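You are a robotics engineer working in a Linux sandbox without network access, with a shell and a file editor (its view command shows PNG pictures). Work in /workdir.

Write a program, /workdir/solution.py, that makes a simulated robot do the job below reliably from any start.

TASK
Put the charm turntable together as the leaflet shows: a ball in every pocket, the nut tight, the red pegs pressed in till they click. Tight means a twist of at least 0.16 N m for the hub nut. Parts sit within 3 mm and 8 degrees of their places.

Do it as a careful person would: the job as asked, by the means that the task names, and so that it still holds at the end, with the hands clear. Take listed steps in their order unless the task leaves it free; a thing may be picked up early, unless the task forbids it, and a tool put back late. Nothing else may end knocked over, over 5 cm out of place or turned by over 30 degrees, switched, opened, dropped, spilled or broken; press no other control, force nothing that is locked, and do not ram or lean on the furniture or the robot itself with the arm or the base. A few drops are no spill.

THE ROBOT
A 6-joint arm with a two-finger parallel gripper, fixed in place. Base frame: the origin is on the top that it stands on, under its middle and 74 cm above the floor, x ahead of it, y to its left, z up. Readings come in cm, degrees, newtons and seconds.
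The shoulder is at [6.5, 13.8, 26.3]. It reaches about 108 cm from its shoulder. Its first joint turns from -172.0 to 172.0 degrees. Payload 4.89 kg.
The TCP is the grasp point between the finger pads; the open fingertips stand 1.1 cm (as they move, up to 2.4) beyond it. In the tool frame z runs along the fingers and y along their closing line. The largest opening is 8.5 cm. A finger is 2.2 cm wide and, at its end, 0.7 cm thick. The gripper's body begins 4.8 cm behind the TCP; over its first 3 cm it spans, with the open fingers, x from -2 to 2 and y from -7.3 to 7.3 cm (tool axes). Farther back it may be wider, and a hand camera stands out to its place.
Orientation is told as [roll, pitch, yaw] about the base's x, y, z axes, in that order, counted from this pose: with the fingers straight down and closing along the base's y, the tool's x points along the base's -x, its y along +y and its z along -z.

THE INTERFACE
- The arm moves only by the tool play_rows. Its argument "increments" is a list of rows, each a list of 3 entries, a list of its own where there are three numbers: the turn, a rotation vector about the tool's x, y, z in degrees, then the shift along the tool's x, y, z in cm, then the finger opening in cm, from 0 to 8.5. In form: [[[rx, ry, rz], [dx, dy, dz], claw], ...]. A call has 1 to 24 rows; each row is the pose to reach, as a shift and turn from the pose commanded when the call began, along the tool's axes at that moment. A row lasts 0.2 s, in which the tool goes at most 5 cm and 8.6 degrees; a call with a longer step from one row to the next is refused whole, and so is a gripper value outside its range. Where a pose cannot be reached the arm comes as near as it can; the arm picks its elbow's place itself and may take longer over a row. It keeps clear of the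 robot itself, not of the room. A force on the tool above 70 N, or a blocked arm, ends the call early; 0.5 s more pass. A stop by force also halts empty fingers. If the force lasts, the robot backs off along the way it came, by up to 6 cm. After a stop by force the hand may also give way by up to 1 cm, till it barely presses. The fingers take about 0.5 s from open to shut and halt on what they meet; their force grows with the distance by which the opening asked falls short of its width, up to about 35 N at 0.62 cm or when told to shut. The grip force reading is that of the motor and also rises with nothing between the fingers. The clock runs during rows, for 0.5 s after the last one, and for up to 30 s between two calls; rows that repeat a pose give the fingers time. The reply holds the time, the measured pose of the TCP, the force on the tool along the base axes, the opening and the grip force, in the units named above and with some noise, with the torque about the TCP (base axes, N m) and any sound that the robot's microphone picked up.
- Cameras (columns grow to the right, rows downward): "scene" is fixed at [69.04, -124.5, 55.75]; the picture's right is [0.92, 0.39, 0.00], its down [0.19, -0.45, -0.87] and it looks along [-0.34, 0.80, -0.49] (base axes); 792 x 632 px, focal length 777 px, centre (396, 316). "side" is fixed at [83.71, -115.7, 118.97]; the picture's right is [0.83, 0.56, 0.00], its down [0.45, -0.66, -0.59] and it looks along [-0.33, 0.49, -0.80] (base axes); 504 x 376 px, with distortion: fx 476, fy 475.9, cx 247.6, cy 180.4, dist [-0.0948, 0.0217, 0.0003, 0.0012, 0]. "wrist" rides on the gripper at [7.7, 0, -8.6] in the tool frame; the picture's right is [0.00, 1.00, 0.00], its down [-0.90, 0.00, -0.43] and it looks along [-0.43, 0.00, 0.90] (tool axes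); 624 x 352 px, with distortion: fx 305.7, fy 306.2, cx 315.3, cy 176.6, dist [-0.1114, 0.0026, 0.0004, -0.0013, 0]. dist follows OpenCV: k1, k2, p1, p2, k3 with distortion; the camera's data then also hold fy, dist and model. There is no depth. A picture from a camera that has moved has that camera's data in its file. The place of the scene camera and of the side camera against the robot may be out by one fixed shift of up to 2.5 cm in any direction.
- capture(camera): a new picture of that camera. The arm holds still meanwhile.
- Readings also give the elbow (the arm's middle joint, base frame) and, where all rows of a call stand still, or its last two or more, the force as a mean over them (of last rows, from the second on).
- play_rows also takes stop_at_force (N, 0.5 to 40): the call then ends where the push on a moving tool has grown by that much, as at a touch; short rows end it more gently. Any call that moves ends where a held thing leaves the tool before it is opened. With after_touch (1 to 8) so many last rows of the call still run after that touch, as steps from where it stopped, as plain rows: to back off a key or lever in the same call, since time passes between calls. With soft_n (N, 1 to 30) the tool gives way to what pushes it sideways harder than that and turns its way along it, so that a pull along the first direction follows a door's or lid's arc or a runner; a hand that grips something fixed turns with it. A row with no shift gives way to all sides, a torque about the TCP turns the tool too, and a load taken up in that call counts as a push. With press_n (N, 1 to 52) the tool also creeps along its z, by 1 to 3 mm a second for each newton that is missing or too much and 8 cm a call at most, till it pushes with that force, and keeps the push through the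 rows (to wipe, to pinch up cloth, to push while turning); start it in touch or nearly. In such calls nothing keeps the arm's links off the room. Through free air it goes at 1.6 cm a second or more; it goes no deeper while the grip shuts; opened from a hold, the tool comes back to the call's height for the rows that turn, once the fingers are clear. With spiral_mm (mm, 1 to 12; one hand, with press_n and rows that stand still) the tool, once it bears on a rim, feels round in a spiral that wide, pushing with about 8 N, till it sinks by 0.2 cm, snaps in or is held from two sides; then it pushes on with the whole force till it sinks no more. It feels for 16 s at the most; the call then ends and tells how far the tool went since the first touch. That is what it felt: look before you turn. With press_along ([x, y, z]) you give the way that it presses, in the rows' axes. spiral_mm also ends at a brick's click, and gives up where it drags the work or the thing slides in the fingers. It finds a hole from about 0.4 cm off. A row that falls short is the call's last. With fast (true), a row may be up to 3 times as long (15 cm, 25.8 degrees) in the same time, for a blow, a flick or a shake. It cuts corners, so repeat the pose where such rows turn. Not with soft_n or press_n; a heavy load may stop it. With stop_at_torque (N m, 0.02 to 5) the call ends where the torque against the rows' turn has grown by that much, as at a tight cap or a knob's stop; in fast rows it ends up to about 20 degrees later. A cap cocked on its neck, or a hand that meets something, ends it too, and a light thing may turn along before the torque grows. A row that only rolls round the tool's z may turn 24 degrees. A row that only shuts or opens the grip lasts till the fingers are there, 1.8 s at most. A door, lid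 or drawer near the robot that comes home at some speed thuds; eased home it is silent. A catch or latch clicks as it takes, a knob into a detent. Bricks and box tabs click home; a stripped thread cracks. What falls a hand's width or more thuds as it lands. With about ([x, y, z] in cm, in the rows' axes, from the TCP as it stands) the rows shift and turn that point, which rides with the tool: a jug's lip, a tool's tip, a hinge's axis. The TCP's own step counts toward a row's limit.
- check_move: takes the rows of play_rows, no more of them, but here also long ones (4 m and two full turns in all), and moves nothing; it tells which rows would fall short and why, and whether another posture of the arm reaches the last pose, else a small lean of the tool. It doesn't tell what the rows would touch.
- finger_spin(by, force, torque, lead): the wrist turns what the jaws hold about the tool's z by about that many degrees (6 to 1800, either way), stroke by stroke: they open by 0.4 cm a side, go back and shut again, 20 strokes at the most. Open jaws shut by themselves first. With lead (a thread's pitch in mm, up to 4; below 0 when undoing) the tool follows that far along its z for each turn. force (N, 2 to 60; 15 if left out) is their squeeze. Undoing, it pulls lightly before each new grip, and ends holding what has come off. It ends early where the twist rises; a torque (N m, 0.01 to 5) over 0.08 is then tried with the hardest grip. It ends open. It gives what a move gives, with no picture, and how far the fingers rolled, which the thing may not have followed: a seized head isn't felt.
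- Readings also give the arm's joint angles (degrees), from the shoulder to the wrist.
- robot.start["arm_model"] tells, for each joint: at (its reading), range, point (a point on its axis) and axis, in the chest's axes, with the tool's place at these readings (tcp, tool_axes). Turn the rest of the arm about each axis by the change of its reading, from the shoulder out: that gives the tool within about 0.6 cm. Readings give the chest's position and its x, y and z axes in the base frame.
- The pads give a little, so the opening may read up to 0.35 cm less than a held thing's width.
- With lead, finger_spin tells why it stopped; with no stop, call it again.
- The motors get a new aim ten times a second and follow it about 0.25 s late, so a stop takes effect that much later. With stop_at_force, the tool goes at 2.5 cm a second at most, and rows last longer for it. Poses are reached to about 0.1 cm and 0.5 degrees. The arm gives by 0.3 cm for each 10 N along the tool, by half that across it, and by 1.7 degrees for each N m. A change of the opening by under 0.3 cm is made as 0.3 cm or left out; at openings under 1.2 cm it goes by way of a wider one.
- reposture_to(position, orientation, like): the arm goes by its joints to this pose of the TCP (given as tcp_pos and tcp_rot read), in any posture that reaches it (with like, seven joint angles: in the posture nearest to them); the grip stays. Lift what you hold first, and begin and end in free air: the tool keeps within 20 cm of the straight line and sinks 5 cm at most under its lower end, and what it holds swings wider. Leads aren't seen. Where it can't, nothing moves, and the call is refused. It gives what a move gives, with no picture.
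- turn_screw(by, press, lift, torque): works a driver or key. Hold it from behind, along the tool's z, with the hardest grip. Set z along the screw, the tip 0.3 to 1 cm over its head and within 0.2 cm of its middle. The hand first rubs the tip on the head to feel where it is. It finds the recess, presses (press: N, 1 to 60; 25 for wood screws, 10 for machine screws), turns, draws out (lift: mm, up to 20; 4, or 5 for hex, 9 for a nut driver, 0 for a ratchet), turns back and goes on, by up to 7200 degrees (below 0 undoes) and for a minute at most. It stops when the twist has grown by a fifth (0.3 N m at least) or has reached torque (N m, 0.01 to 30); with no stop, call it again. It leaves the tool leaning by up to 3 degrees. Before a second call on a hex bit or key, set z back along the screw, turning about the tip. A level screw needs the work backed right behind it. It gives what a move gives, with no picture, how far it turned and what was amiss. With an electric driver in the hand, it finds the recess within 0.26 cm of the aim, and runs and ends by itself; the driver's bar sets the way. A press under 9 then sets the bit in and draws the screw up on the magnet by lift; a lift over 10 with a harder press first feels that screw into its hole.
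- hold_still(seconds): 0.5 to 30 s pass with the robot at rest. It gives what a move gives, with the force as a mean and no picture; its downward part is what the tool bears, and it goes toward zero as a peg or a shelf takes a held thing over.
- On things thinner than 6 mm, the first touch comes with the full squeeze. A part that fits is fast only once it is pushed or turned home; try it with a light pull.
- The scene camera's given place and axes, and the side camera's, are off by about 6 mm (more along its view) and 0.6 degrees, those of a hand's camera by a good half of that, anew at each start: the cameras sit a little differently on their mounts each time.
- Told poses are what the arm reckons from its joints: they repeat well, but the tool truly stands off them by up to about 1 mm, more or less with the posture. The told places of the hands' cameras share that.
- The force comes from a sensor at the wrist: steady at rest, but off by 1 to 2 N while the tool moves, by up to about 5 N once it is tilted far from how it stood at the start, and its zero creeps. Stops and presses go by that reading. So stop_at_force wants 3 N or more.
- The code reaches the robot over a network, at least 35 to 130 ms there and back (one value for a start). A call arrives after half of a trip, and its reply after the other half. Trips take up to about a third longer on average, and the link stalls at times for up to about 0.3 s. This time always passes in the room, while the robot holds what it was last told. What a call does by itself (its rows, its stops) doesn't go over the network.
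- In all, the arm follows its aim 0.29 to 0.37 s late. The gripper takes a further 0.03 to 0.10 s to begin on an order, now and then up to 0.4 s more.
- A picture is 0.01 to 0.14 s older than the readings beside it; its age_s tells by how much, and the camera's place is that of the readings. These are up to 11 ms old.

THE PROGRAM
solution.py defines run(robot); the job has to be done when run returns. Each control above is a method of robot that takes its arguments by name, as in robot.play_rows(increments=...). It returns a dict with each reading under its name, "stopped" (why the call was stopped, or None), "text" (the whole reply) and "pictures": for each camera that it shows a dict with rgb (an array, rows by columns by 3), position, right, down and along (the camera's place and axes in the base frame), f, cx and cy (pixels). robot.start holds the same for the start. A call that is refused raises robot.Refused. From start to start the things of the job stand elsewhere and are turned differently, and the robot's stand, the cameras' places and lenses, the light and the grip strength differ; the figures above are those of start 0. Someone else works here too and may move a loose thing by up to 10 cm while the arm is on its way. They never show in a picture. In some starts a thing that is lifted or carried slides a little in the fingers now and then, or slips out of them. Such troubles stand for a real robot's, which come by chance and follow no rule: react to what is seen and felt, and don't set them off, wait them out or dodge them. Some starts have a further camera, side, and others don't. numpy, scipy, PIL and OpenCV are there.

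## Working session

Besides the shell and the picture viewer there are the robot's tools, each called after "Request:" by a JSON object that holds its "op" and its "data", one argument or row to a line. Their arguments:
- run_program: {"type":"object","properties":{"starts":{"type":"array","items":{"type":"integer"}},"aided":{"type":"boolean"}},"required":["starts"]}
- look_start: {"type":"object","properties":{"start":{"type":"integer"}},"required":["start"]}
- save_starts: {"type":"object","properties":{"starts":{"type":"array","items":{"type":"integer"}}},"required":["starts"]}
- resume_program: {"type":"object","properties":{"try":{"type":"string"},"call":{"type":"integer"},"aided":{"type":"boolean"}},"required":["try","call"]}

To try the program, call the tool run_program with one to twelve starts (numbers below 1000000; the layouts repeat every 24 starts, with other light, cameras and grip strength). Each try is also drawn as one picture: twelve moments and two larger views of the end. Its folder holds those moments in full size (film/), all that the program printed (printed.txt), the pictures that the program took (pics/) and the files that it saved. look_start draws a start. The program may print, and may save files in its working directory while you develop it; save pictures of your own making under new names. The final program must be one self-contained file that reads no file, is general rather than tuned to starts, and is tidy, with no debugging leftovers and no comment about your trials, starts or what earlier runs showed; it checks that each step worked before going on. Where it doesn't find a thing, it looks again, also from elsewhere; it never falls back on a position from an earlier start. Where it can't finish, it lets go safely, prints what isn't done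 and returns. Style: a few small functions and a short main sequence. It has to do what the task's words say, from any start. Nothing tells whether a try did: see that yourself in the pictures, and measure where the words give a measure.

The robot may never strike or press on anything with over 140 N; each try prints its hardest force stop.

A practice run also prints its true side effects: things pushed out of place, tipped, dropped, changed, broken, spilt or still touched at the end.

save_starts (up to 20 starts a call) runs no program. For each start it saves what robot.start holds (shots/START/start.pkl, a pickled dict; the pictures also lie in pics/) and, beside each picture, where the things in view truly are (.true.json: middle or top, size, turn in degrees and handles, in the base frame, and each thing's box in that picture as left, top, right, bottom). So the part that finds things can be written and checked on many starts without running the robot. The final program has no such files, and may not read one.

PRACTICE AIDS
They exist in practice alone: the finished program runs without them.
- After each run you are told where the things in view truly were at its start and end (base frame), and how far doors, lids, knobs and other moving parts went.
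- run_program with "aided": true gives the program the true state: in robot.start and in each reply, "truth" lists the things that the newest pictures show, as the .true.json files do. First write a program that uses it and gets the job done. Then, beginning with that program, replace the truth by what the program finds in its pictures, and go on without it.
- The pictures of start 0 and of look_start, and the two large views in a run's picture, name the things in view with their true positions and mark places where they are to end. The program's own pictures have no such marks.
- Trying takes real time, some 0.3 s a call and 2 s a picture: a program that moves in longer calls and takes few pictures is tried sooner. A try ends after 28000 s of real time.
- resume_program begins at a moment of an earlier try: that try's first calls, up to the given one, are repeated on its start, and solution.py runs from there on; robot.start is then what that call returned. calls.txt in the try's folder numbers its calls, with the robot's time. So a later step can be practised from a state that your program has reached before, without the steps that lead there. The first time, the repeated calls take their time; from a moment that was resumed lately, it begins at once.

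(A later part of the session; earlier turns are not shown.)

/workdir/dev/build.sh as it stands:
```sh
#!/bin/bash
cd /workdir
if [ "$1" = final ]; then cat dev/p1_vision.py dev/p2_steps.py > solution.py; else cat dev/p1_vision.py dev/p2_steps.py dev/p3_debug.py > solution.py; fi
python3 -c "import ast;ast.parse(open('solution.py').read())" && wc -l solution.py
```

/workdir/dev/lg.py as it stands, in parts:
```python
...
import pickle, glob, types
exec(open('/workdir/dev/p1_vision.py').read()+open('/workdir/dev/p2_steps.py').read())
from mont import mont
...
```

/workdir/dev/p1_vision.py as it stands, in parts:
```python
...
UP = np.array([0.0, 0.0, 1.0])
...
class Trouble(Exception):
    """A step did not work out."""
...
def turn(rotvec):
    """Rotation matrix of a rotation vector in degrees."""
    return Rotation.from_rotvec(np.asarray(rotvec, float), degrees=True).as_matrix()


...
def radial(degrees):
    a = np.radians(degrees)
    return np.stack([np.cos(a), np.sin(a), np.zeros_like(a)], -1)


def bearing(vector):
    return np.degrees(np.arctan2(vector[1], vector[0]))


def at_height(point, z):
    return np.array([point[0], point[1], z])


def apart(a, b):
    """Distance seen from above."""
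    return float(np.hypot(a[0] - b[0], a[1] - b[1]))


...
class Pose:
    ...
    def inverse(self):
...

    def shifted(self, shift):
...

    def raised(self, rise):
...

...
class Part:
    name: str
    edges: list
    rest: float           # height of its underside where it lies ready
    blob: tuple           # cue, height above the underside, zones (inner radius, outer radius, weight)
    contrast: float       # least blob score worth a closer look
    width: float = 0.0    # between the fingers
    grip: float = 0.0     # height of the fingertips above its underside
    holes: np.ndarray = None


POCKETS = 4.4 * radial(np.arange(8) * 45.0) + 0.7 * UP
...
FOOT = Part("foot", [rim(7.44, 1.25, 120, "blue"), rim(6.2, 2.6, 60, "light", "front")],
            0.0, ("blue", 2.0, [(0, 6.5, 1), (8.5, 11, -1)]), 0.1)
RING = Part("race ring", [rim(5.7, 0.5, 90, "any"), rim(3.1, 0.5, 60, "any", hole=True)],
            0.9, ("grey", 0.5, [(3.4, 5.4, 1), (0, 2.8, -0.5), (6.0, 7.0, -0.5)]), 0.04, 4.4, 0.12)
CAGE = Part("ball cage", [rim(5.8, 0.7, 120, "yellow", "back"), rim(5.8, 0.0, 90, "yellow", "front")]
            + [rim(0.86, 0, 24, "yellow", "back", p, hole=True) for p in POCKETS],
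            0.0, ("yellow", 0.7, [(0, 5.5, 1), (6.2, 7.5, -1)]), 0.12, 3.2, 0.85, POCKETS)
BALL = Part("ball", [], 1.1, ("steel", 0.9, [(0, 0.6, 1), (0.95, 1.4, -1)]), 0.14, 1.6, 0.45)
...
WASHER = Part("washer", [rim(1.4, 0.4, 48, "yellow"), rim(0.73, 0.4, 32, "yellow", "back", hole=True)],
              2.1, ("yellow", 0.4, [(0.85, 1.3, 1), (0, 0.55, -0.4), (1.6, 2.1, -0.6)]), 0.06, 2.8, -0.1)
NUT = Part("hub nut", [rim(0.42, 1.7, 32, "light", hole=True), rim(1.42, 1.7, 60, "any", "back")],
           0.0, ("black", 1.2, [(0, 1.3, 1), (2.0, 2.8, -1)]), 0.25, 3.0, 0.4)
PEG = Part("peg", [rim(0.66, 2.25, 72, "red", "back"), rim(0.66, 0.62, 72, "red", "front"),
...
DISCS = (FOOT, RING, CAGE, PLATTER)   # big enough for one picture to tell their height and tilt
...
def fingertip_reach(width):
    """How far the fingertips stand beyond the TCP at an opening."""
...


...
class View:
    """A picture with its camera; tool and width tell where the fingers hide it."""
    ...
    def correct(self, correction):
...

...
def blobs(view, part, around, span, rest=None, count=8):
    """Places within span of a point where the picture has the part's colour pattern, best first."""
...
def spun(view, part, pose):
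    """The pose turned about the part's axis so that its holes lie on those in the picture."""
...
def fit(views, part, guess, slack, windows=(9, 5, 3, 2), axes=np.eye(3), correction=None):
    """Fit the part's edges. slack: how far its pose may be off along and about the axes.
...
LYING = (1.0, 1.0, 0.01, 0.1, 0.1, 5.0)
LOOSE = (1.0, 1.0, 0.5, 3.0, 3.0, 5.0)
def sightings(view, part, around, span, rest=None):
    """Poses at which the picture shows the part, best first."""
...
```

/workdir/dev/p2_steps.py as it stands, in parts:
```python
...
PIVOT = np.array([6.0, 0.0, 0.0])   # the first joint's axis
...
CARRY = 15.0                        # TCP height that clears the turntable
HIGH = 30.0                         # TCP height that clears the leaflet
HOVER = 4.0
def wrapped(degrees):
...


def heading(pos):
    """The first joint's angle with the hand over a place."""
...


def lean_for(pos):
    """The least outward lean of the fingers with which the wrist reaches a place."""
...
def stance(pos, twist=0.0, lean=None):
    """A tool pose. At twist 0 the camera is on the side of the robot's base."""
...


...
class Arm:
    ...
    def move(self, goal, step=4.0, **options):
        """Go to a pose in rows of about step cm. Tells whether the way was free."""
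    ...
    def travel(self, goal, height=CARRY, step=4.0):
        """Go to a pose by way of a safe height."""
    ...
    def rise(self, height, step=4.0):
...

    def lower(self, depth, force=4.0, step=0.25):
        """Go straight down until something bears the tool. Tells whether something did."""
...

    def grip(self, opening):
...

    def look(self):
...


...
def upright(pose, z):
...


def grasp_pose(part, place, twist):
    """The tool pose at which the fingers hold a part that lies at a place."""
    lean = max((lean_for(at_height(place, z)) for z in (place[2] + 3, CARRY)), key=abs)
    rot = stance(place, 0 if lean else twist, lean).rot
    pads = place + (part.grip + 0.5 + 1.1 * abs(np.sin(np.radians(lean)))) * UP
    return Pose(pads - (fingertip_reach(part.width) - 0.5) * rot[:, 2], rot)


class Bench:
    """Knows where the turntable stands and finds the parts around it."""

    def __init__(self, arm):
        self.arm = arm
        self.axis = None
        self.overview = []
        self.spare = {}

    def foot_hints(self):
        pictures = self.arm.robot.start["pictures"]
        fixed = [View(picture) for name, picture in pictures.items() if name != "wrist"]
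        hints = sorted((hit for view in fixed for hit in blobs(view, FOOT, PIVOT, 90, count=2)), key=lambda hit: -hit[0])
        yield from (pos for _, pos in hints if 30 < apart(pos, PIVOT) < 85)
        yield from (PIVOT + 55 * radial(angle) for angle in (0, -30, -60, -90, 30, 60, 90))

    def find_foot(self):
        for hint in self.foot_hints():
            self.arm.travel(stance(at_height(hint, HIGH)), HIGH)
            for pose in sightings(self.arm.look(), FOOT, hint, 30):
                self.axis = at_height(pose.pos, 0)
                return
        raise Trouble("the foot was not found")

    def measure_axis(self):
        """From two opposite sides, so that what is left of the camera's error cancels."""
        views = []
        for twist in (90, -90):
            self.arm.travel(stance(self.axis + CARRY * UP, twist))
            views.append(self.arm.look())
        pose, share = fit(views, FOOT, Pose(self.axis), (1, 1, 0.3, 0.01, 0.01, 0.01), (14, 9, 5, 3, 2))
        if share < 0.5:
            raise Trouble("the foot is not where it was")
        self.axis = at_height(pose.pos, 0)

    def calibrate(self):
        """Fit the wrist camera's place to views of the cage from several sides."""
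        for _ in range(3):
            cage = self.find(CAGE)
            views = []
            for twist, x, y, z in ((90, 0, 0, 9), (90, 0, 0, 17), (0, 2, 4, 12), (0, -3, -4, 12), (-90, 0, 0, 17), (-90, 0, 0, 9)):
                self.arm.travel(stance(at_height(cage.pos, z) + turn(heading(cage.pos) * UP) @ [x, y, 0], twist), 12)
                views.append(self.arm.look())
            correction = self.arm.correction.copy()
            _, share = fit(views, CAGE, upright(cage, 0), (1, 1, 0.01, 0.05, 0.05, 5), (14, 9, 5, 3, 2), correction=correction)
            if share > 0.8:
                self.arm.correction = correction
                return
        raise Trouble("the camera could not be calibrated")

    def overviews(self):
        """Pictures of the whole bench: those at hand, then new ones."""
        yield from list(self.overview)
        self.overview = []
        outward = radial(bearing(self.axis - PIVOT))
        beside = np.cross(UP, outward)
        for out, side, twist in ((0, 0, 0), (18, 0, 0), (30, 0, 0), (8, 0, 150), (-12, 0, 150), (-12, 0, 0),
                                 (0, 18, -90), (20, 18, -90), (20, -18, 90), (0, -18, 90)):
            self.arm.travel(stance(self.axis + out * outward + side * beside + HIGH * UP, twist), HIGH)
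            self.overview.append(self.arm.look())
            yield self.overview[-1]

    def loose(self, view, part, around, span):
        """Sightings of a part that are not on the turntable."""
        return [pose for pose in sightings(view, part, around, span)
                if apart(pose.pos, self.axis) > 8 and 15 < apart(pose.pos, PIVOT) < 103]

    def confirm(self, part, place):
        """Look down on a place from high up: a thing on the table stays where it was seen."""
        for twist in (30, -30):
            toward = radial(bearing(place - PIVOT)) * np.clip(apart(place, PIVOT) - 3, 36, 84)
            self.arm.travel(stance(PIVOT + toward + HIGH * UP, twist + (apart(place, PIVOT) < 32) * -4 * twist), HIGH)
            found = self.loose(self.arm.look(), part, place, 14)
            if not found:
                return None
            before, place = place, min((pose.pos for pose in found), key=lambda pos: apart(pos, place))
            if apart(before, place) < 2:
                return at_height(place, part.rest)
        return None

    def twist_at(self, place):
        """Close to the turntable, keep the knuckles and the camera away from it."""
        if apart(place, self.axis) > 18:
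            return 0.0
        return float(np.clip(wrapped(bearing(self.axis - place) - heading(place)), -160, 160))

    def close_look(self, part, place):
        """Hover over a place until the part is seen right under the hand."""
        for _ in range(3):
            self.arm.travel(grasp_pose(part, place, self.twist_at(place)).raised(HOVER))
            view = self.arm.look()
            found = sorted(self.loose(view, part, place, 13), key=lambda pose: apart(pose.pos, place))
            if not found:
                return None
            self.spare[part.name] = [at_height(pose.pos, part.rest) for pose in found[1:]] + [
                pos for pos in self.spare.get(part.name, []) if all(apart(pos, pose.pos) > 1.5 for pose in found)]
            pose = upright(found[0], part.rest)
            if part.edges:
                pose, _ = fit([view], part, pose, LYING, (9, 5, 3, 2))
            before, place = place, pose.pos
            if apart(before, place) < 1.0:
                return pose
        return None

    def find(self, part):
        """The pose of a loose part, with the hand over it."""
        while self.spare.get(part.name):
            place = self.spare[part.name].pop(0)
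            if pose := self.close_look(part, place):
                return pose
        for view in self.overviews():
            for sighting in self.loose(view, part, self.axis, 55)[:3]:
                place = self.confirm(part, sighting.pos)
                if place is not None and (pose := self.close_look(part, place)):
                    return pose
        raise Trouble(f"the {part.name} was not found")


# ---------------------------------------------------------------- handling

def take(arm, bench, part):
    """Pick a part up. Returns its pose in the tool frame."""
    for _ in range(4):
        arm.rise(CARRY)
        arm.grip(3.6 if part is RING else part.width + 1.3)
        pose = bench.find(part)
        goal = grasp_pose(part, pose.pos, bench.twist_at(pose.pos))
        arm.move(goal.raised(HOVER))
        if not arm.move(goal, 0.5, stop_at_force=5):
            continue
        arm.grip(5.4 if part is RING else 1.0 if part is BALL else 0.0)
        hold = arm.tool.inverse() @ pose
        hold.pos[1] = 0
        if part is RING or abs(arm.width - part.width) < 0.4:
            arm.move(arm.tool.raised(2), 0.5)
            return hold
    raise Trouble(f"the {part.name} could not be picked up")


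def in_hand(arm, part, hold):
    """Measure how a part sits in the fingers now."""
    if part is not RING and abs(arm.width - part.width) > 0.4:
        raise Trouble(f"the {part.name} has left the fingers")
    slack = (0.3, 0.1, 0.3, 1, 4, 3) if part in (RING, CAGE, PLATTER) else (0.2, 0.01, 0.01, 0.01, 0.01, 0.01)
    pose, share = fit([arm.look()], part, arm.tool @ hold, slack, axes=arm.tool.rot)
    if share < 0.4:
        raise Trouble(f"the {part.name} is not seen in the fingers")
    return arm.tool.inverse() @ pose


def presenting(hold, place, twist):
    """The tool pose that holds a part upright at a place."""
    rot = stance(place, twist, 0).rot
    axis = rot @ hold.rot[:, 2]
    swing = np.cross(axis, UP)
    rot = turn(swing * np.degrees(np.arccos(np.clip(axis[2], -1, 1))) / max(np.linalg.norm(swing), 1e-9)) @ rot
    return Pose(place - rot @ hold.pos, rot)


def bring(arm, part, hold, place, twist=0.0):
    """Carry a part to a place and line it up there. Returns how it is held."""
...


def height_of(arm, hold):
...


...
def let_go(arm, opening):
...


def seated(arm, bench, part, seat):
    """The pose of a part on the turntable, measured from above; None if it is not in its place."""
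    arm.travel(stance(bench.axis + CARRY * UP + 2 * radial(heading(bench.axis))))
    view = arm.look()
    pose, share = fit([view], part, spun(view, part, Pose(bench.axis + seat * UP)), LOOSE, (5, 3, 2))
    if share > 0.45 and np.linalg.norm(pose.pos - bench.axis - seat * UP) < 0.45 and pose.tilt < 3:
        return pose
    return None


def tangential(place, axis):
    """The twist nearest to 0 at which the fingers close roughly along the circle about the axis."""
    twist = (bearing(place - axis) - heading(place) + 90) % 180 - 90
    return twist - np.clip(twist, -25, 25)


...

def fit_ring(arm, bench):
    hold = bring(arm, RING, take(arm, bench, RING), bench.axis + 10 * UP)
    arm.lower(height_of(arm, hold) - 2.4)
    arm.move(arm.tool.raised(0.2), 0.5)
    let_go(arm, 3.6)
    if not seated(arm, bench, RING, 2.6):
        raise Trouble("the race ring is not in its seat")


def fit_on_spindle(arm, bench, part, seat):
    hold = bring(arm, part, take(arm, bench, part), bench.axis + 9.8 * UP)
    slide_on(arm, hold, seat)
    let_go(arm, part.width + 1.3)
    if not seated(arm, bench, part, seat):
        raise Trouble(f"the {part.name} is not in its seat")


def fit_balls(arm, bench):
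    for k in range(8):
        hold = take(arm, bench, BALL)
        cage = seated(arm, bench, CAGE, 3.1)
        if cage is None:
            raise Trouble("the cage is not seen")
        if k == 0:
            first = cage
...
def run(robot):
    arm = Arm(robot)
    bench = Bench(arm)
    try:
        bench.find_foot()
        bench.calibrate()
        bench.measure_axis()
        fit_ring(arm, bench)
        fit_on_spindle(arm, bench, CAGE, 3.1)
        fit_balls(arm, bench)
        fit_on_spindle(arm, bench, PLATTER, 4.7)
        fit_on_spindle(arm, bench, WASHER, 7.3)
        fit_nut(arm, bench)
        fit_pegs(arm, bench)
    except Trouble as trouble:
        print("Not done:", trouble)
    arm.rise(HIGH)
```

```bash
cd /workdir; for s in 0 1 4 7 11 2 5 6; do echo == $s; grep -A3 "fit_ring>take>move.*stop_at" runs/015_start$s/trace.txt | cut -c1-200; done; for s in 2 5 6; do tail -n 4 runs/015_start$s/trace.txt | cut -c1-420; done
```

```text
== 0
41 fit_ring>take>move 10 {'stop_at_force': 5} t 64.6 [21.32, -68.02, 3.19] [0.0, 0.0, -88.4] F [-0.7, -1.0, -0.3] T [0.14, -0.09, 0.01] w 3.63 0.0 
42 fit_ring>take>grip 3  t 66.1 [21.33, -68.04, 3.3] [0.1, -0.1, -88.4] F [-0.7, -1.2, 1.9] T [0.17, -0.12, 0.01] w 5.5 0.0 
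43 fit_ring>take>move 6  t 68.0 [21.33, -68.03, 5.19] [0.0, 0.0, -88.4] F [-0.4, -1.0, -0.4] T [0.14, -0.06, -0.02] w 5.42 0.1 
44 fit_ring>bring>travel>rise>move 5  t 69.7 [21.36, -67.96, 14.99] [0.0, 0.0, -88.4] F [-0.3, -0.6, 0.1] T [0.09, -0.06, 0.0] w 5.42 0.1 
== 1
40 fit_ring>take>move 10 {'stop_at_force': 5} t 59.5 [21.24, -67.98, 3.17] [-0.5, -0.1, -88.2] F [0.1, -0.2, 0.8] T [0.04, 0.02, -0.01] w 3.6 0.0 
41 fit_ring>take>grip 3  t 60.9 [21.24, -68.03, 3.31] [-0.5, -0.1, -88.7] F [-0.3, -0.1, 2.4] T [0.01, -0.03, -0.03] w 5.45 0.0 
42 fit_ring>take>move 6  t 62.8 [21.22, -68.0, 5.19] [-0.5, -0.1, -88.7] F [0.4, 0.2, -0.7] T [-0.01, 0.06, 0.01] w 5.4 0.1 
43 fit_ring>bring>travel>rise>move 5  t 64.5 [21.2, -68.03, 14.98] [-0.5, -0.1, -88.7] F [-0.2, -0.4, -0.5] T [0.08, 0.0, -0.01] w 5.4 0.1 
== 4
40 fit_ring>take>move 10 {'stop_at_force': 5} t 60.5 [17.54, -64.98, 3.15] [0.4, 0.1, -91.7] F [-0.7, 0.5, 1.6] T [-0.06, -0.09, 0.01] w 3.59 0.0 
41 fit_ring>take>grip 3  t 62.0 [17.56, -65.0, 3.33] [0.5, 0.0, -91.7] F [-0.3, 0.2, 3.5] T [-0.02, -0.09, -0.02] w 5.47 0.1 
42 fit_ring>take>move 6  t 63.9 [17.57, -65.0, 5.15] [0.4, 0.1, -91.7] F [-0.5, -0.3, -0.6] T [0.05, -0.05, -0.02] w 5.4 0.0 
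43 fit_ring>bring>travel>rise>move 5  t 65.5 [17.59, -64.94, 15.03] [0.4, 0.1, -91.7] F [-0.9, -0.8, -0.6] T [0.1, -0.11, -0.02] w 5.4 0.1 
== 7
40 fit_ring>take>move 10 {'stop_at_force': 5} t 69.1 [22.54, -66.33, 3.16] [-0.2, 0.2, -87.2] F [-0.3, -0.1, 0.2] T [-0.01, -0.05, 0.0] w 3.61 0.1 
41 fit_ring>take>grip 3  t 71.1 [22.53, -66.31, 3.1] [-0.2, 0.3, -87.2] F [-0.1, 0.1, -2.5] T [-0.01, 0.0, 0.0] w 5.47 0.0 
42 fit_ring>take>move 5  t 72.8 [22.57, -66.25, 5.18] [-0.2, 0.2, -87.2] F [0.1, -0.2, -0.4] T [0.02, 0.03, -0.01] w 5.4 0.0 
43 fit_ring>bring>travel>rise>move 5  t 74.6 [22.58, -66.26, 15.0] [-0.2, 0.2, -87.2] F [-0.1, 0.2, -0.6] T [-0.04, -0.03, -0.02] w 5.4 0.0 
== 11
39 fit_ring>take>move 10 {'stop_at_force': 5} t 59.1 [48.77, 45.1, 3.23] [-0.2, -0.2, 33.8] F [0.0, 0.3, 0.3] T [-0.03, -0.01, 0.0] w 3.6 0.0 
40 fit_ring>take>grip 3  t 60.6 [48.79, 45.11, 3.27] [-0.3, -0.2, 33.8] F [0.6, 0.4, 1.7] T [0.0, -0.03, 0.0] w 5.44 0.1 
41 fit_ring>take>move 5  t 62.4 [48.86, 45.08, 5.2] [-0.2, -0.2, 33.8] F [-0.1, -0.4, -0.4] T [0.06, -0.01, -0.01] w 5.4 0.0 
42 fit_ring>bring>travel>rise>move 5  t 64.1 [48.84, 45.05, 15.01] [-0.2, -0.2, 33.8] F [-0.4, 0.3, -0.2] T [-0.05, -0.05, 0.0] w 5.4 0.1 
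== 2
39 fit_ring>take>move 9 {'stop_at_force': 5} t 58.4 [13.45, -63.51, 3.25] [-0.1, -0.1, -95.5] F [0.1, 0.0, 0.3] T [-0.01, -0.01, -0.01] w 3.56 0.0 
40 fit_ring>take>grip 3  t 60.0 [13.46, -63.5, 3.16] [-0.1, -0.1, -95.0] F [-0.3, -0.2, -2.2] T [0.01, -0.05, 0.0] w 5.44 0.1 
41 fit_ring>take>move 6  t 61.9 [13.47, -63.47, 5.13] [-0.1, -0.1, -95.0] F [0.1, -0.1, -2.9] T [0.01, 0.01, -0.03] w 5.44 0.0 
42 fit_ring>bring>travel>rise>move 5  t 63.6 [13.45, -63.47, 15.0] [-0.1, -0.1, -95.0] F [0.0, -0.3, -3.0] T [0.03, 0.0, -0.01] w 5.44 0.1 
== 5
39 fit_ring>take>move 10 {'stop_at_force': 5} t 61.7 [19.7, -66.57, 3.2] [0.0, 0.1, 69.9] F [-0.1, 0.7, 0.3] T [-0.1, -0.03, 0.02] w 3.64 0.0 
40 fit_ring>take>grip 3  t 63.1 [19.71, -66.58, 3.08] [-0.1, -0.4, 69.9] F [0.4, 0.3, -2.2] T [-0.05, 0.06, 0.02] w 5.49 0.1 
41 fit_ring>take>move 6  t 65.0 [19.7, -66.56, 5.1] [-0.1, -0.4, 69.9] F [0.3, 0.5, -2.7] T [-0.07, 0.04, -0.01] w 5.49 0.1 
42 fit_ring>bring>travel>rise>move 5  t 66.7 [19.72, -66.57, 14.98] [-0.1, -0.4, 69.9] F [0.0, 0.0, -3.0] T [-0.02, -0.01, -0.02] w 5.49 0.2 
== 6
39 fit_ring>take>move 10 {'stop_at_force': 5} t 59.4 [13.97, -67.4, 3.19] [0.0, -0.4, -94.7] F [0.4, 0.2, 0.6] T [-0.02, 0.05, 0.0] w 3.57 0.1 
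40 fit_ring>take>grip 3  t 60.9 [13.98, -67.38, 3.11] [0.0, -0.4, -94.7] F [0.8, -0.1, -2.7] T [0.05, 0.11, -0.01] w 5.44 0.2 
41 fit_ring>take>move 5  t 62.6 [13.99, -67.39, 5.12] [0.0, -0.4, -94.7] F [0.2, 0.3, -3.1] T [-0.03, 0.02, -0.01] w 5.44 0.1 
42 fit_ring>bring>travel>rise>move 5  t 64.4 [13.98, -67.37, 14.99] [0.0, -0.4, -94.7] F [0.6, 0.2, -3.1] T [-0.01, 0.08, -0.02] w 5.44 0.0 
     fit seated ball cage [ 22.54 -45.46   3.09] tilt 0.3 share 0.99 moved [ 0.04 -0.   -0.01] [('TRUE', [22.6, -45.4, 3.9], [3.1, 4.6], 0)] 
77 fit_balls>take>grip 3  t 120.5 [22.64, -47.51, 15.03] [0.0, -0.2, -86.2] F [0.2, 1.0, 0.1] T [-0.13, 0.03, -0.02] w 2.92 0.2 
78 fit_balls>take>find>confirm>travel>rise>move 5  t 122.6 [22.67, -47.49, 29.98] [0.0, -0.2, -86.2] F [0.2, 0.6, -0.7] T [-0.09, 0.02, -0.01] w 2.92 0.1 
79 fit_balls>take>find>confirm>travel>move 13  t 125.1 [-0.94, -60.21, 29.97] [0.2, 0.2, -88.3] F [0.6, 0.0, -0.1] T [-0.01, 0.08, -0.01] w 2.92 0.0 ["out of reach, approached as far as the arm can: row 9 (row 9: the arm would meet the robot's body; short by 2.2 cm and 0.0 degrees)"]
84 PIC 21 fit_balls>take>find>overviews>look
85 fit_balls>take>find>overviews>travel>move 6  t 136.7 [29.26, -66.17, 29.98] [-0.1, 0.3, -81.8] F [-0.4, 0.2, 0.1] T [-0.05, -0.05, 0.01] w 2.88 0.1 
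86 PIC 22 fit_balls>take>find>overviews>look
87 fit_balls>take>find>confirm>travel>move 13  t 139.7 [-2.08, -64.74, 29.98] [0.3, -0.1, -87.2] F [-0.1, 0.1, -0.3] T [-0.02, -0.02, 0.0] w 2.88 0.1 ["out of reach, approached as far as the arm can: row 9 (row 9: the arm would meet the robot's body; short by 0.9 cm and 0.0 degrees)"]
251 fit_on_spindle>take>find>confirm>travel>rise>move 5  t 393.9 [24.89, -50.82, 30.06] [-0.2, 0.1, -83.9] F [0.6, 0.2, -0.2] T [-0.03, 0.1, -0.02] w 4.07 0.1 
252 fit_on_spindle>take>find>confirm>travel>move 8  t 396.1 [24.07, -77.69, 30.01] [0.3, 0.1, -56.6] F [0.4, 0.7, 0.0] T [-0.1, 0.06, 0.0] w 4.07 0.1 
253 PIC 47 fit_on_spindle>take>find>confirm>look
254 fit_on_spindle>take>find>confirm>travel>move 14  t 398.8 [-5.02, -67.76, 29.91] [0.1, -0.3, -80.4] F [0.6, 0.2, 0.0] T [-0.02, 0.05, -0.01] w 4.07 0.0 ["out of reach, approached as far as the arm can: row 9 (row 9: the arm would meet the robot's body; short by 0.4 cm and 0.0 degrees)"]
```

```bash
cd /workdir; python3 - <<'E'
p='/workdir/dev/p1_vision.py'; s=open(p).read()
s=s.replace("    holes: np.ndarray = None\n","    holes: np.ndarray = None\n    handle: float = 0.0   # from its middle to where it is held\n")
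s=s.replace("0.04, 4.4, 0.12)","0.04, 2.8, 0.08, handle=4.3)")
s=s.replace("0.25, 3.0, 0.4)","0.25, 3.0, 0.5)").replace("0.06, 2.8, -0.1)","0.06, 2.7, -0.1)")
open(p,'w').write(s)
p='/workdir/dev/p2_steps.py'; s=open(p).read()
a=s.index('def grasp_pose'); b=s.index('# ---------------------------------------------------------------- handling')
s=s[:a]+'''class Bench:
    """Knows where the turntable stands and finds the parts around it."""

    def __init__(self, arm):
        self.arm = arm
        self.axis = None
        self.overview = []
        self.hints = {}

    def foot_hints(self):
        pictures = self.arm.robot.start["pictures"]
        fixed = [View(picture) for name, picture in pictures.items() if name != "wrist"]
        hints = sorted((hit for view in fixed for hit in blobs(view, FOOT, PIVOT, 90, count=2)), key=lambda hit: -hit[0])
        yield from (pos for _, pos in hints if 30 < apart(pos, PIVOT) < 85)
        yield from (PIVOT + 55 * radial(angle) for angle in (0, -30, -60, -90, 30, 60, 90))

    def find_foot(self):
        for hint in self.foot_hints():
            self.arm.travel(stance(at_height(hint, HIGH)), HIGH)
            for pose in sightings(self.arm.look(), FOOT, hint, 30):
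                self.axis = at_height(pose.pos, 0)
                return
        raise Trouble("the foot was not found")

    def measure_axis(self):
        """From two opposite sides, so that what is left of the camera's error cancels."""
        views = []
        for twist in (-90, 90):
            self.arm.travel(stance(self.axis + CARRY * UP, twist))
            views.append(self.arm.look())
        pose, share = fit(views, FOOT, Pose(self.axis), (1, 1, 0.3, 0.01, 0.01, 0.01), (14, 9, 5, 3, 2))
        if share < 0.5:
            raise Trouble("the foot is not where it was")
        self.axis = at_height(pose.pos, 0)

    def calibrate(self):
        """Fit the wrist camera's place to views of the cage from several sides."""
        for _ in range(3):
            cage = self.find(CAGE)
            self.hints[CAGE] = [cage.pos]
            views = []
            for twist, x, y, z in ((90, 0, 0, 9), (90, 0, 0, 17), (0, 2, 4, 12), (0, -3, -4, 12), (-90, 0, 0, 17), (-90, 0, 0, 9)):
                self.arm.travel(stance(at_height(cage.pos, z) + turn(heading(cage.pos) * UP) @ [x, y, 0], twist), 12)
                views.append(self.arm.look())
            correction = self.arm.correction.copy()
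            _, share = fit(views, CAGE, upright(cage, 0), (1, 1, 0.01, 0.05, 0.05, 5), (14, 9, 5, 3, 2), correction=correction)
            if share > 0.8:
                self.arm.correction = correction
                for view in self.overview:
                    view.correct(correction)
                return
        raise Trouble("the camera could not be calibrated")

    def survey(self, spread):
        """Picture the bench from high up, out along one side of the foot and back along the other."""
        outward = radial(bearing(self.axis - PIVOT))
        self.overview, self.hints = [], {}
        for twist, side, reaches in ((0, spread, (36, 52, 68, 80)), (160, -spread, (80, 64, 48, 34))):
            for reach in reaches:
                place = PIVOT + reach * outward + side * np.cross(UP, outward)
                self.arm.rise(HIGH)
                self.arm.move(stance(at_height(place, HIGH), twist))
                self.overview.append(self.arm.look())

    def loose(self, view, part, around, span):
        """Sightings of a part that are not on the turntable."""
        return [pose for pose in sightings(view, part, around, span)
                if apart(pose.pos, self.axis) > 8 and 15 < apart(pose.pos, PIVOT) < 103]

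    def places(self, part):
        """Where the survey shows a part. A small one has to be at the same place in two pictures."""
        seen = [pose.pos for view in self.overview for pose in self.loose(view, part, self.axis, 55)]
        groups = [[other for other in seen if apart(pos, other) < 1.0] for pos in seen]
        places = []
        for group in sorted(groups, key=len, reverse=True):
            place = at_height(np.mean(group, 0), part.rest)
            if (len(group) > 1 or part in DISCS) and all(apart(place, other) > 1.5 for other in places):
                places.append(place)
        return places

    def grasp_pose(self, part, place):
        """The tool pose at which the fingers hold a part that lies at a place."""
        lean = max((lean_for(at_height(place, z)) for z in (place[2] + 3, CARRY)), key=abs)
        twist = 0.0
        if apart(place, self.axis) < 16 and not lean and not part.handle:
            twist = np.clip(wrapped(bearing(self.axis - place) - heading(place)), -160, 160)
        rot = stance(place, twist, lean).rot
        pads = place + (part.grip + 0.5 + 1.1 * abs(np.sin(np.radians(lean)))) * UP
        pads += part.handle * np.sign(rot[:, 1] @ (self.axis - place)) * rot[:, 1]
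        return Pose(pads - (fingertip_reach(part.width) - 0.5) * rot[:, 2], rot)

    def close_look(self, part, place):
        """Hover over a place until the part is seen right under the hand."""
        for _ in range(3):
            self.arm.travel(self.grasp_pose(part, place).raised(HOVER))
            view = self.arm.look()
            found = self.loose(view, part, place, 13)
            if not found:
                return None
            pose = upright(min(found, key=lambda pose: apart(pose.pos, place)), part.rest)
            if part.edges:
                pose, _ = fit([view], part, pose, LYING, (9, 5, 3, 2))
            before, place = place, pose.pos
            if apart(before, place) < 1.0:
                return pose
        return None

    def find(self, part):
        """The pose of a loose part, with the hand over it."""
        for spread in (None, 6, 20, -20):
            if spread:
                self.survey(spread)
            if part not in self.hints:
                self.hints[part] = self.places(part)
            while self.hints[part]:
                if pose := self.close_look(part, self.hints[part].pop(0)):
                    return pose
        raise Trouble(f"the {part.name} was not found")


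'''+s[b:]
a=s.index('def take('); b=s.index('def presenting')
s=s[:a]+'''def take(arm, bench, part):
    """Pick a part up. Returns its pose in the tool frame."""
    for _ in range(4):
        arm.rise(CARRY)
        arm.opening = part.width + 1.3
        pose = bench.find(part)
        goal = bench.grasp_pose(part, pose.pos)
        arm.move(goal.raised(HOVER))
        if not arm.move(goal, 0.5, stop_at_force=5):
            continue
        arm.grip(1.0 if part is BALL else 0.0)
        hold = arm.tool.inverse() @ pose
        hold.pos[1] = np.sign(hold.pos[1]) * part.handle
        if abs(arm.width - part.width) < 0.4:
            arm.move(arm.tool.raised(2), 0.5)
            return hold
    raise Trouble(f"the {part.name} could not be picked up")


def in_hand(arm, part, hold):
    """Measure how a part sits in the fingers now."""
    if abs(arm.width - part.width) > 0.4:
        raise Trouble(f"the {part.name} has left the fingers")
    slack = (0.3, 0.1, 0.3, 3, 4, 3) if part in DISCS else (0.2, 0.01, 0.01, 0.01, 0.01, 0.01)
    pose, share = fit([arm.look()], part, arm.tool @ hold, slack, axes=arm.tool.rot)
    if share < 0.4:
        raise Trouble(f"the {part.name} is not seen in the fingers")
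    return arm.tool.inverse() @ pose


'''+s[b:]
a=s.index('def seated('); b=s.index('def tangential')
s=s[:a]+'''def on_turntable(arm, bench, part, seat):
    """The pose of a part at or near its seat, measured from above; None if it is not there."""
    arm.travel(stance(bench.axis + CARRY * UP + 2 * radial(heading(bench.axis))))
    view = arm.look()
    guesses = [Pose(bench.axis + seat * UP)] + [Pose(pos) for _, pos in blobs(view, part, bench.axis, 3, seat, 2)]
    for guess in guesses:
        pose, _ = fit([view], part, guess, LOOSE, (14, 9, 5))
        pose, share = fit([view], part, spun(view, part, pose), LOOSE, (5, 3, 2))
        if share > 0.55:
            return pose
    return None


def seated(arm, bench, part, seat):
    pose = on_turntable(arm, bench, part, seat)
    if pose and np.linalg.norm(pose.pos - bench.axis - seat * UP) < 0.45 and pose.tilt < 3:
        return pose
    return None


'''+s[b:]
a=s.index('def fit_ring('); b=s.index('def fit_on_spindle')
s=s[:a]+'''def fit_ring(arm, bench):
    hold = take(arm, bench, RING)
    aside = presenting(hold, bench.axis, 0).pos - bench.axis
    hold = bring(arm, RING, hold, bench.axis + 1.4 * radial(bearing(aside)) + 10 * UP)
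    arm.lower(height_of(arm, hold) - 2.7)
    let_go(arm, RING.width + 0.6)
    for _ in range(4):
        ring = on_turntable(arm, bench, RING, 2.6)
        if ring is None:
            raise Trouble("the race ring is not on the foot")
        if apart(ring.pos, bench.axis) < 0.2 and ring.tilt < 1.5:
            return
        outward = radial(bearing(ring.pos - bench.axis))
        twist = (bearing(outward) - heading(bench.axis)) % 180 - 90
        arm.opening = 0.0
        start = stance(at_height(ring.pos, 2.75 + fingertip_reach(0)) + 7.0 * outward, twist)
        arm.travel(start.raised(2))
        arm.move(start, 0.3, stop_at_force=4)
        arm.move(Pose(at_height(bench.axis, start.pos[2]) + 6.2 * outward, start.rot), 0.15, stop_at_force=6)
        arm.move(arm.tool.shifted(0.5 * outward))
    raise Trouble("the race ring is not in its seat")


'''+s[b:]
open(p,'w').write(s)
E
dev/build.sh; python3 - <<'E'
p='/workdir/solution.py'; s=open(p).read()
s=s.replace("        fit_on_spindle(arm, bench, CAGE, 3.1)\n","        return\n")
open(p,'w').write(s)
E
```

```text
860 solution.py
```

Request:
{"op": "run_program", "data": {
  "starts": [0,1,4,11,12,14],
  "aided": true
}}

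```text
start 0: the program ran to its end; ended at 111 s after 71 calls; force stops 0; side effects: none; picture: runs/016_start0/film.png
truly, at the start (base frame, cm): turntable foot middle [26.9, -49.5, 4.6], turned 98.0 degrees; race ring middle [21.3, -68.1, 1.2], turned 104.0 degrees; ball cage middle [39.8, -67.8, 0.8], turned 88.0 degrees; steel ball middle [45.5, -39.7, 1.9], turned 94.0 degrees; steel ball middle [45.2, -35.5, 1.9], turned 94.0 degrees; steel ball middle [44.9, -31.3, 1.9], turned 94.0 degrees; steel ball middle [44.6, -27.1, 1.9], turned 94.0 degrees; steel ball middle [41.4, -40.0, 1.9], turned 94.0 degrees; steel ball middle [41.0, -35.8, 1.9], turned 94.0 degrees; steel ball middle [40.7, -31.6, 1.9], turned 94.0 degrees; steel ball middle [40.4, -27.4, 1.9], turned 94.0 degrees; turntable platter middle [21.8, -28.1, 1.3], turned 104.0 degrees; brass washer middle [21.9, -80.1, 2.3], turned 90.0 degrees; hub nut middle [40.4, -56.9, 0.9], turned 62.0 degrees; charm peg middle [43.4, -80.2, 2.9], turned 90.0 degrees; charm peg middle [38.4, -80.2, 2.9], turned 90.0 degrees
truly, at the end (base frame, cm): turntable foot middle [26.9, -49.5, 4.6], turned 98.0 degrees; race ring middle [26.9, -49.5, 2.9], turned 114.0 degrees; ball cage middle [39.8, -67.8, 0.8], turned 88.0 degrees; steel ball middle [45.5, -39.7, 1.9], turned 94.0 degrees; steel ball middle [45.2, -35.5, 1.9], turned 94.0 degrees; steel ball middle [44.9, -31.3, 1.9], turned 94.0 degrees; steel ball middle [44.6, -27.1, 1.9], turned 94.0 degrees; steel ball middle [41.4, -40.0, 1.9], turned 94.0 degrees; steel ball middle [41.0, -35.8, 1.9], turned 94.0 degrees; steel ball middle [40.7, -31.6, 1.9], turned 94.0 degrees; steel ball middle [40.4, -27.4, 1.9],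 turned 94.0 degrees; turntable platter middle [21.8, -28.1, 1.3], turned 104.0 degrees; brass washer middle [21.9, -80.1, 2.3], turned 90.0 degrees; hub nut middle [40.4, -56.9, 0.9], turned 62.0 degrees; charm peg middle [43.4, -80.2, 2.9], turned 90.0 degrees; charm peg middle [38.4, -80.2, 2.9], turned 90.0 degrees

start 1: the program ran to its end; ended at 104 s after 69 calls; force stops 0; side effects: none; picture: runs/016_start1/film.png
truly, at the start (base frame, cm): turntable foot middle [27.1, -46.7, 4.6], turned 75.0 degrees; race ring middle [21.4, -68.1, 1.2], turned 103.0 degrees; ball cage middle [41.1, -67.8, 0.8], turned 100.0 degrees; steel ball middle [39.5, -29.6, 1.9], turned 63.0 degrees; steel ball middle [41.5, -25.8, 1.9], turned 63.0 degrees; steel ball middle [43.4, -22.1, 1.9], turned 63.0 degrees; steel ball middle [45.3, -18.4, 1.9], turned 63.0 degrees; steel ball middle [35.8, -27.6, 1.9], turned 63.0 degrees; steel ball middle [37.7, -23.9, 1.9], turned 63.0 degrees; steel ball middle [39.6, -20.2, 1.9], turned 63.0 degrees; steel ball middle [41.6, -16.4, 1.9], turned 63.0 degrees; turntable platter middle [19.2, -26.5, 1.3], turned 86.0 degrees; brass washer middle [14.4, -86.0, 2.3], turned 104.0 degrees; hub nut middle [40.6, -53.5, 0.9], turned 105.0 degrees; charm peg middle [35.3, -80.8, 2.9], turned 104.0 degrees; charm peg middle [30.4, -82.0, 2.9], turned 104.0 degrees
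truly, at the end (base frame, cm): turntable foot middle [27.1, -46.7, 4.6], turned 75.0 degrees; race ring middle [27.0, -46.7, 2.9], turned 112.0 degrees; ball cage middle [41.1, -67.8, 0.8], turned 100.0 degrees; steel ball middle [39.5, -29.6, 1.9], turned 63.0 degrees; steel ball middle [41.5, -25.8, 1.9], turned 63.0 degrees; steel ball middle [43.4, -22.1, 1.9], turned 63.0 degrees; steel ball middle [45.3, -18.4, 1.9], turned 63.0 degrees; steel ball middle [35.8, -27.6, 1.9], turned 63.0 degrees; steel ball middle [37.7, -23.9, 1.9], turned 63.0 degrees; steel ball middle [39.6, -20.2, 1.9], turned 63.0 degrees; steel ball middle [41.6, -16.4, 1.9], turned 63.0 degrees; turntable platter middle [19.2, -26.5, 1.3], turned 86.0 degrees; brass washer middle [14.4, -86.0, 2.3], turned 104.0 degrees; hub nut middle [40.6, -53.5, 0.9], turned 105.0 degrees; charm peg middle [35.3, -80.8, 2.9], turned 104.0 degrees; charm peg middle [30.4, -82.0, 2.9], turned 104.0 degrees

start 4: the program ran to its end; ended at 106 s after 69 calls; force stops 0; side effects: none; picture: runs/016_start4/film.png
truly, at the start (base frame, cm): turntable foot middle [27.5, -48.0, 4.6], turned 88.0 degrees; race ring middle [17.4, -65.1, 1.2], turned 80.0 degrees; ball cage middle [38.7, -64.7, 0.8], turned 91.0 degrees; steel ball middle [46.0, -31.0, 1.9], turned 107.0 degrees; steel ball middle [44.8, -27.0, 1.9], turned 107.0 degrees; steel ball middle [43.6, -22.9, 1.9], turned 107.0 degrees; steel ball middle [42.4, -18.9, 1.9], turned 107.0 degrees; steel ball middle [42.0, -32.2, 1.9], turned 107.0 degrees; steel ball middle [40.8, -28.2, 1.9], turned 107.0 degrees; steel ball middle [39.6, -24.1, 1.9], turned 107.0 degrees; steel ball middle [38.4, -20.1, 1.9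], turned 107.0 degrees; turntable platter middle [21.8, -27.4, 1.3], turned 64.0 degrees; brass washer middle [15.0, -82.5, 2.3], turned 102.0 degrees; hub nut middle [42.0, -43.3, 0.9], turned 54.0 degrees; charm peg middle [36.0, -78.1, 2.9], turned 102.0 degrees; charm peg middle [31.1, -79.1, 2.9], turned 102.0 degrees
truly, at the end (base frame, cm): turntable foot middle [27.5, -48.0, 4.6], turned 88.0 degrees; race ring middle [27.5, -48.0, 2.9], turned 92.0 degrees; ball cage middle [38.7, -64.7, 0.8], turned 91.0 degrees; steel ball middle [46.0, -31.0, 1.9], turned 107.0 degrees; steel ball middle [44.8, -27.0, 1.9], turned 107.0 degrees; steel ball middle [43.6, -22.9, 1.9], turned 107.0 degrees; steel ball middle [42.4, -18.9, 1.9], turned 107.0 degrees; steel ball middle [42.0, -32.2, 1.9], turned 107.0 degrees; steel ball middle [40.8, -28.2, 1.9], turned 107.0 degrees; steel ball middle [39.6, -24.1, 1.9], turned 107.0 degrees; steel ball middle [38.4, -20.1, 1.9], turned 107.0 degrees; turntable platter middle [21.8, -27.4, 1.3], turned 64.0 degrees; brass washer middle [15.0, -82.5, 2.3], turned 102.0 degrees; hub nut middle [42.0, -43.3, 0.9], turned 54.0 degrees; charm peg middle [36.0, -78.1, 2.9], turned 102.0 degrees; charm peg middle [31.1, -79.1, 2.9], turned 102.0 degrees

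start 11: the program ran to its end; ended at 103 s after 67 calls; force stops 0; side effects: none; picture: runs/016_start11/film.png
truly, at the start (base frame, cm): turntable foot middle [28.3, 40.9, 4.6], turned -136.0 degrees; race ring middle [48.9, 45.2, 1.2], turned -142.0 degrees; ball cage middle [32.5, 58.9, 0.8], turned -136.0 degrees; steel ball middle [7.8, 40.9, 1.9], turned -112.0 degrees; steel ball middle [6.3, 37.0, 1.9], turned -112.0 degrees; steel ball middle [4.7, 33.1, 1.9], turned -112.0 degrees; steel ball middle [3.2, 29.2, 1.9], turned -112.0 degrees; steel ball middle [11.7, 39.3, 1.9], turned -112.0 degrees; steel ball middle [10.2, 35.4, 1.9], turned -112.0 degrees; steel ball middle [8.6, 31.5, 1.9], turned -112.0 degrees; steel ball middle [7.1, 27.6, 1.9], turned -112.0 degrees; turntable platter middle [17.5, 16.2, 1.3], turned -126.0 degrees; brass washer middle [51.3, 58.6, 2.3], turned -162.0 degrees; hub nut middle [23.4, 52.0, 0.9], turned -113.0 degrees; charm peg middle [44.8, 79.1, 2.9], turned -162.0 degrees; charm peg middle [46.3, 74.3, 2.9], turned -162.0 degrees
truly, at the end (base frame, cm): turntable foot middle [28.3, 40.9, 4.6], turned -136.0 degrees; race ring middle [28.3, 40.9, 2.9], turned -131.0 degrees; ball cage middle [32.5, 58.9, 0.8], turned -136.0 degrees; steel ball middle [7.8, 40.9, 1.9], turned -112.0 degrees; steel ball middle [6.3, 37.0, 1.9], turned -112.0 degrees; steel ball middle [4.7, 33.1, 1.9], turned -112.0 degrees; steel ball middle [3.2, 29.2, 1.9], turned -112.0 degrees; steel ball middle [11.7, 39.3, 1.9], turned -112.0 degrees; steel ball middle [10.2, 35.4, 1.9], turned -112.0 degrees; steel ball middle [8.6, 31.5, 1.9], turned -112.0 degrees; steel ball middle [7.1, 27.6, 1.9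], turned -112.0 degrees; turntable platter middle [17.5, 16.2, 1.3], turned -126.0 degrees; brass washer middle [51.3, 58.6, 2.3], turned -162.0 degrees; hub nut middle [23.4, 52.0, 0.9], turned -113.0 degrees; charm peg middle [44.8, 79.1, 2.9], turned -162.0 degrees; charm peg middle [46.3, 74.3, 2.9], turned -162.0 degrees

start 12: the program ran to its end; ended at 116 s after 80 calls; force stops 0; side effects: none; picture: runs/016_start12/film.png
truly, at the start (base frame, cm): turntable foot middle [25.2, -49.3, 4.6], turned 92.0 degrees; race ring middle [16.6, -66.7, 1.2], turned 77.0 degrees; ball cage middle [41.3, -63.8, 0.8], turned 80.0 degrees; steel ball middle [45.2, -32.3, 1.9], turned 111.0 degrees; steel ball middle [43.6, -28.4, 1.9], turned 111.0 degrees; steel ball middle [42.1, -24.5, 1.9], turned 111.0 degrees; steel ball middle [40.6, -20.6, 1.9], turned 111.0 degrees; steel ball middle [41.2, -33.8, 1.9], turned 111.0 degrees; steel ball middle [39.7, -29.9, 1.9], turned 111.0 degrees; steel ball middle [38.2, -26.0, 1.9], turned 111.0 degrees; steel ball middle [36.7, -22.1, 1.9], turned 111.0 degrees; turntable platter middle [21.2, -27.1, 1.3], turned 95.0 degrees; brass washer middle [23.7, -81.5, 2.3], turned 97.0 degrees; hub nut middle [42.7, -45.6, 0.9], turned 90.0 degrees; charm peg middle [45.0, -78.7, 2.9], turned 97.0 degrees; charm peg middle [40.1, -79.3, 2.9], turned 97.0 degrees
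truly, at the end (base frame, cm): turntable foot middle [25.2, -49.3, 4.6], turned 92.0 degrees; race ring middle [25.1, -49.3, 2.9], turned 88.0 degrees; ball cage middle [41.3, -63.8, 0.8], turned 80.0 degrees; steel ball middle [45.2, -32.3, 1.9], turned 111.0 degrees; steel ball middle [43.6, -28.4, 1.9], turned 111.0 degrees; steel ball middle [42.1, -24.5, 1.9], turned 111.0 degrees; steel ball middle [40.6, -20.6, 1.9], turned 111.0 degrees; steel ball middle [41.2, -33.8, 1.9], turned 111.0 degrees; steel ball middle [39.7, -29.9, 1.9], turned 111.0 degrees; steel ball middle [38.2, -26.0, 1.9], turned 111.0 degrees; steel ball middle [36.7, -22.1, 1.9], turned 111.0 degrees; turntable platter middle [21.2, -27.1, 1.3], turned 95.0 degrees; brass washer middle [23.7, -81.5, 2.3], turned 97.0 degrees; hub nut middle [42.7, -45.6, 0.9], turned 90.0 degrees; charm peg middle [45.0, -78.7, 2.9], turned 97.0 degrees; charm peg middle [40.1, -79.3, 2.9], turned 97.0 degrees

start 14: the program ran to its end; ended at 111 s after 70 calls; force stops 0; side effects: none; picture: runs/016_start14/film.png
truly, at the start (base frame, cm): turntable foot middle [27.5, -47.8, 4.6], turned 91.0 degrees; race ring middle [17.0, -67.2, 1.2], turned 114.0 degrees; ball cage middle [35.8, -64.3, 0.8], turned 104.0 degrees; steel ball middle [43.1, -30.6, 1.9], turned 105.0 degrees; steel ball middle [42.0, -26.5, 1.9], turned 105.0 degrees; steel ball middle [41.0, -22.5, 1.9], turned 105.0 degrees; steel ball middle [39.9, -18.4, 1.9], turned 105.0 degrees; steel ball middle [39.0, -31.7, 1.9], turned 105.0 degrees; steel ball middle [38.0, -27.6, 1.9], turned 105.0 degrees; steel ball middle [36.9, -23.5, 1.9], turned 105.0 degrees; steel ball middle [35.8, -19.5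, 1.9], turned 105.0 degrees; turntable platter middle [22.8, -26.1, 1.3], turned 88.0 degrees; brass washer middle [19.3, -80.6, 2.3], turned 71.0 degrees; hub nut middle [38.2, -49.9, 0.9], turned 90.0 degrees; charm peg middle [39.6, -87.5, 2.9], turned 71.0 degrees; charm peg middle [34.9, -85.9, 2.9], turned 71.0 degrees
truly, at the end (base frame, cm): turntable foot middle [27.5, -47.8, 4.6], turned 91.0 degrees; race ring middle [27.4, -47.9, 2.9], turned 126.0 degrees; ball cage middle [35.8, -64.3, 0.8], turned 104.0 degrees; steel ball middle [43.1, -30.6, 1.9], turned 105.0 degrees; steel ball middle [42.0, -26.5, 1.9], turned 105.0 degrees; steel ball middle [41.0, -22.5, 1.9], turned 105.0 degrees; steel ball middle [39.9, -18.4, 1.9], turned 105.0 degrees; steel ball middle [39.0, -31.7, 1.9], turned 105.0 degrees; steel ball middle [38.0, -27.6, 1.9], turned 105.0 degrees; steel ball middle [36.9, -23.5, 1.9], turned 105.0 degrees; steel ball middle [35.8, -19.5, 1.9], turned 105.0 degrees; turntable platter middle [22.8, -26.1, 1.3], turned 88.0 degrees; brass washer middle [19.3, -80.6, 2.3], turned 71.0 degrees; hub nut middle [38.2, -49.9, 0.9], turned 90.0 degrees; charm peg middle [39.6, -87.5, 2.9], turned 71.0 degrees; charm peg middle [34.9, -85.9, 2.9], turned 71.0 degrees
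```

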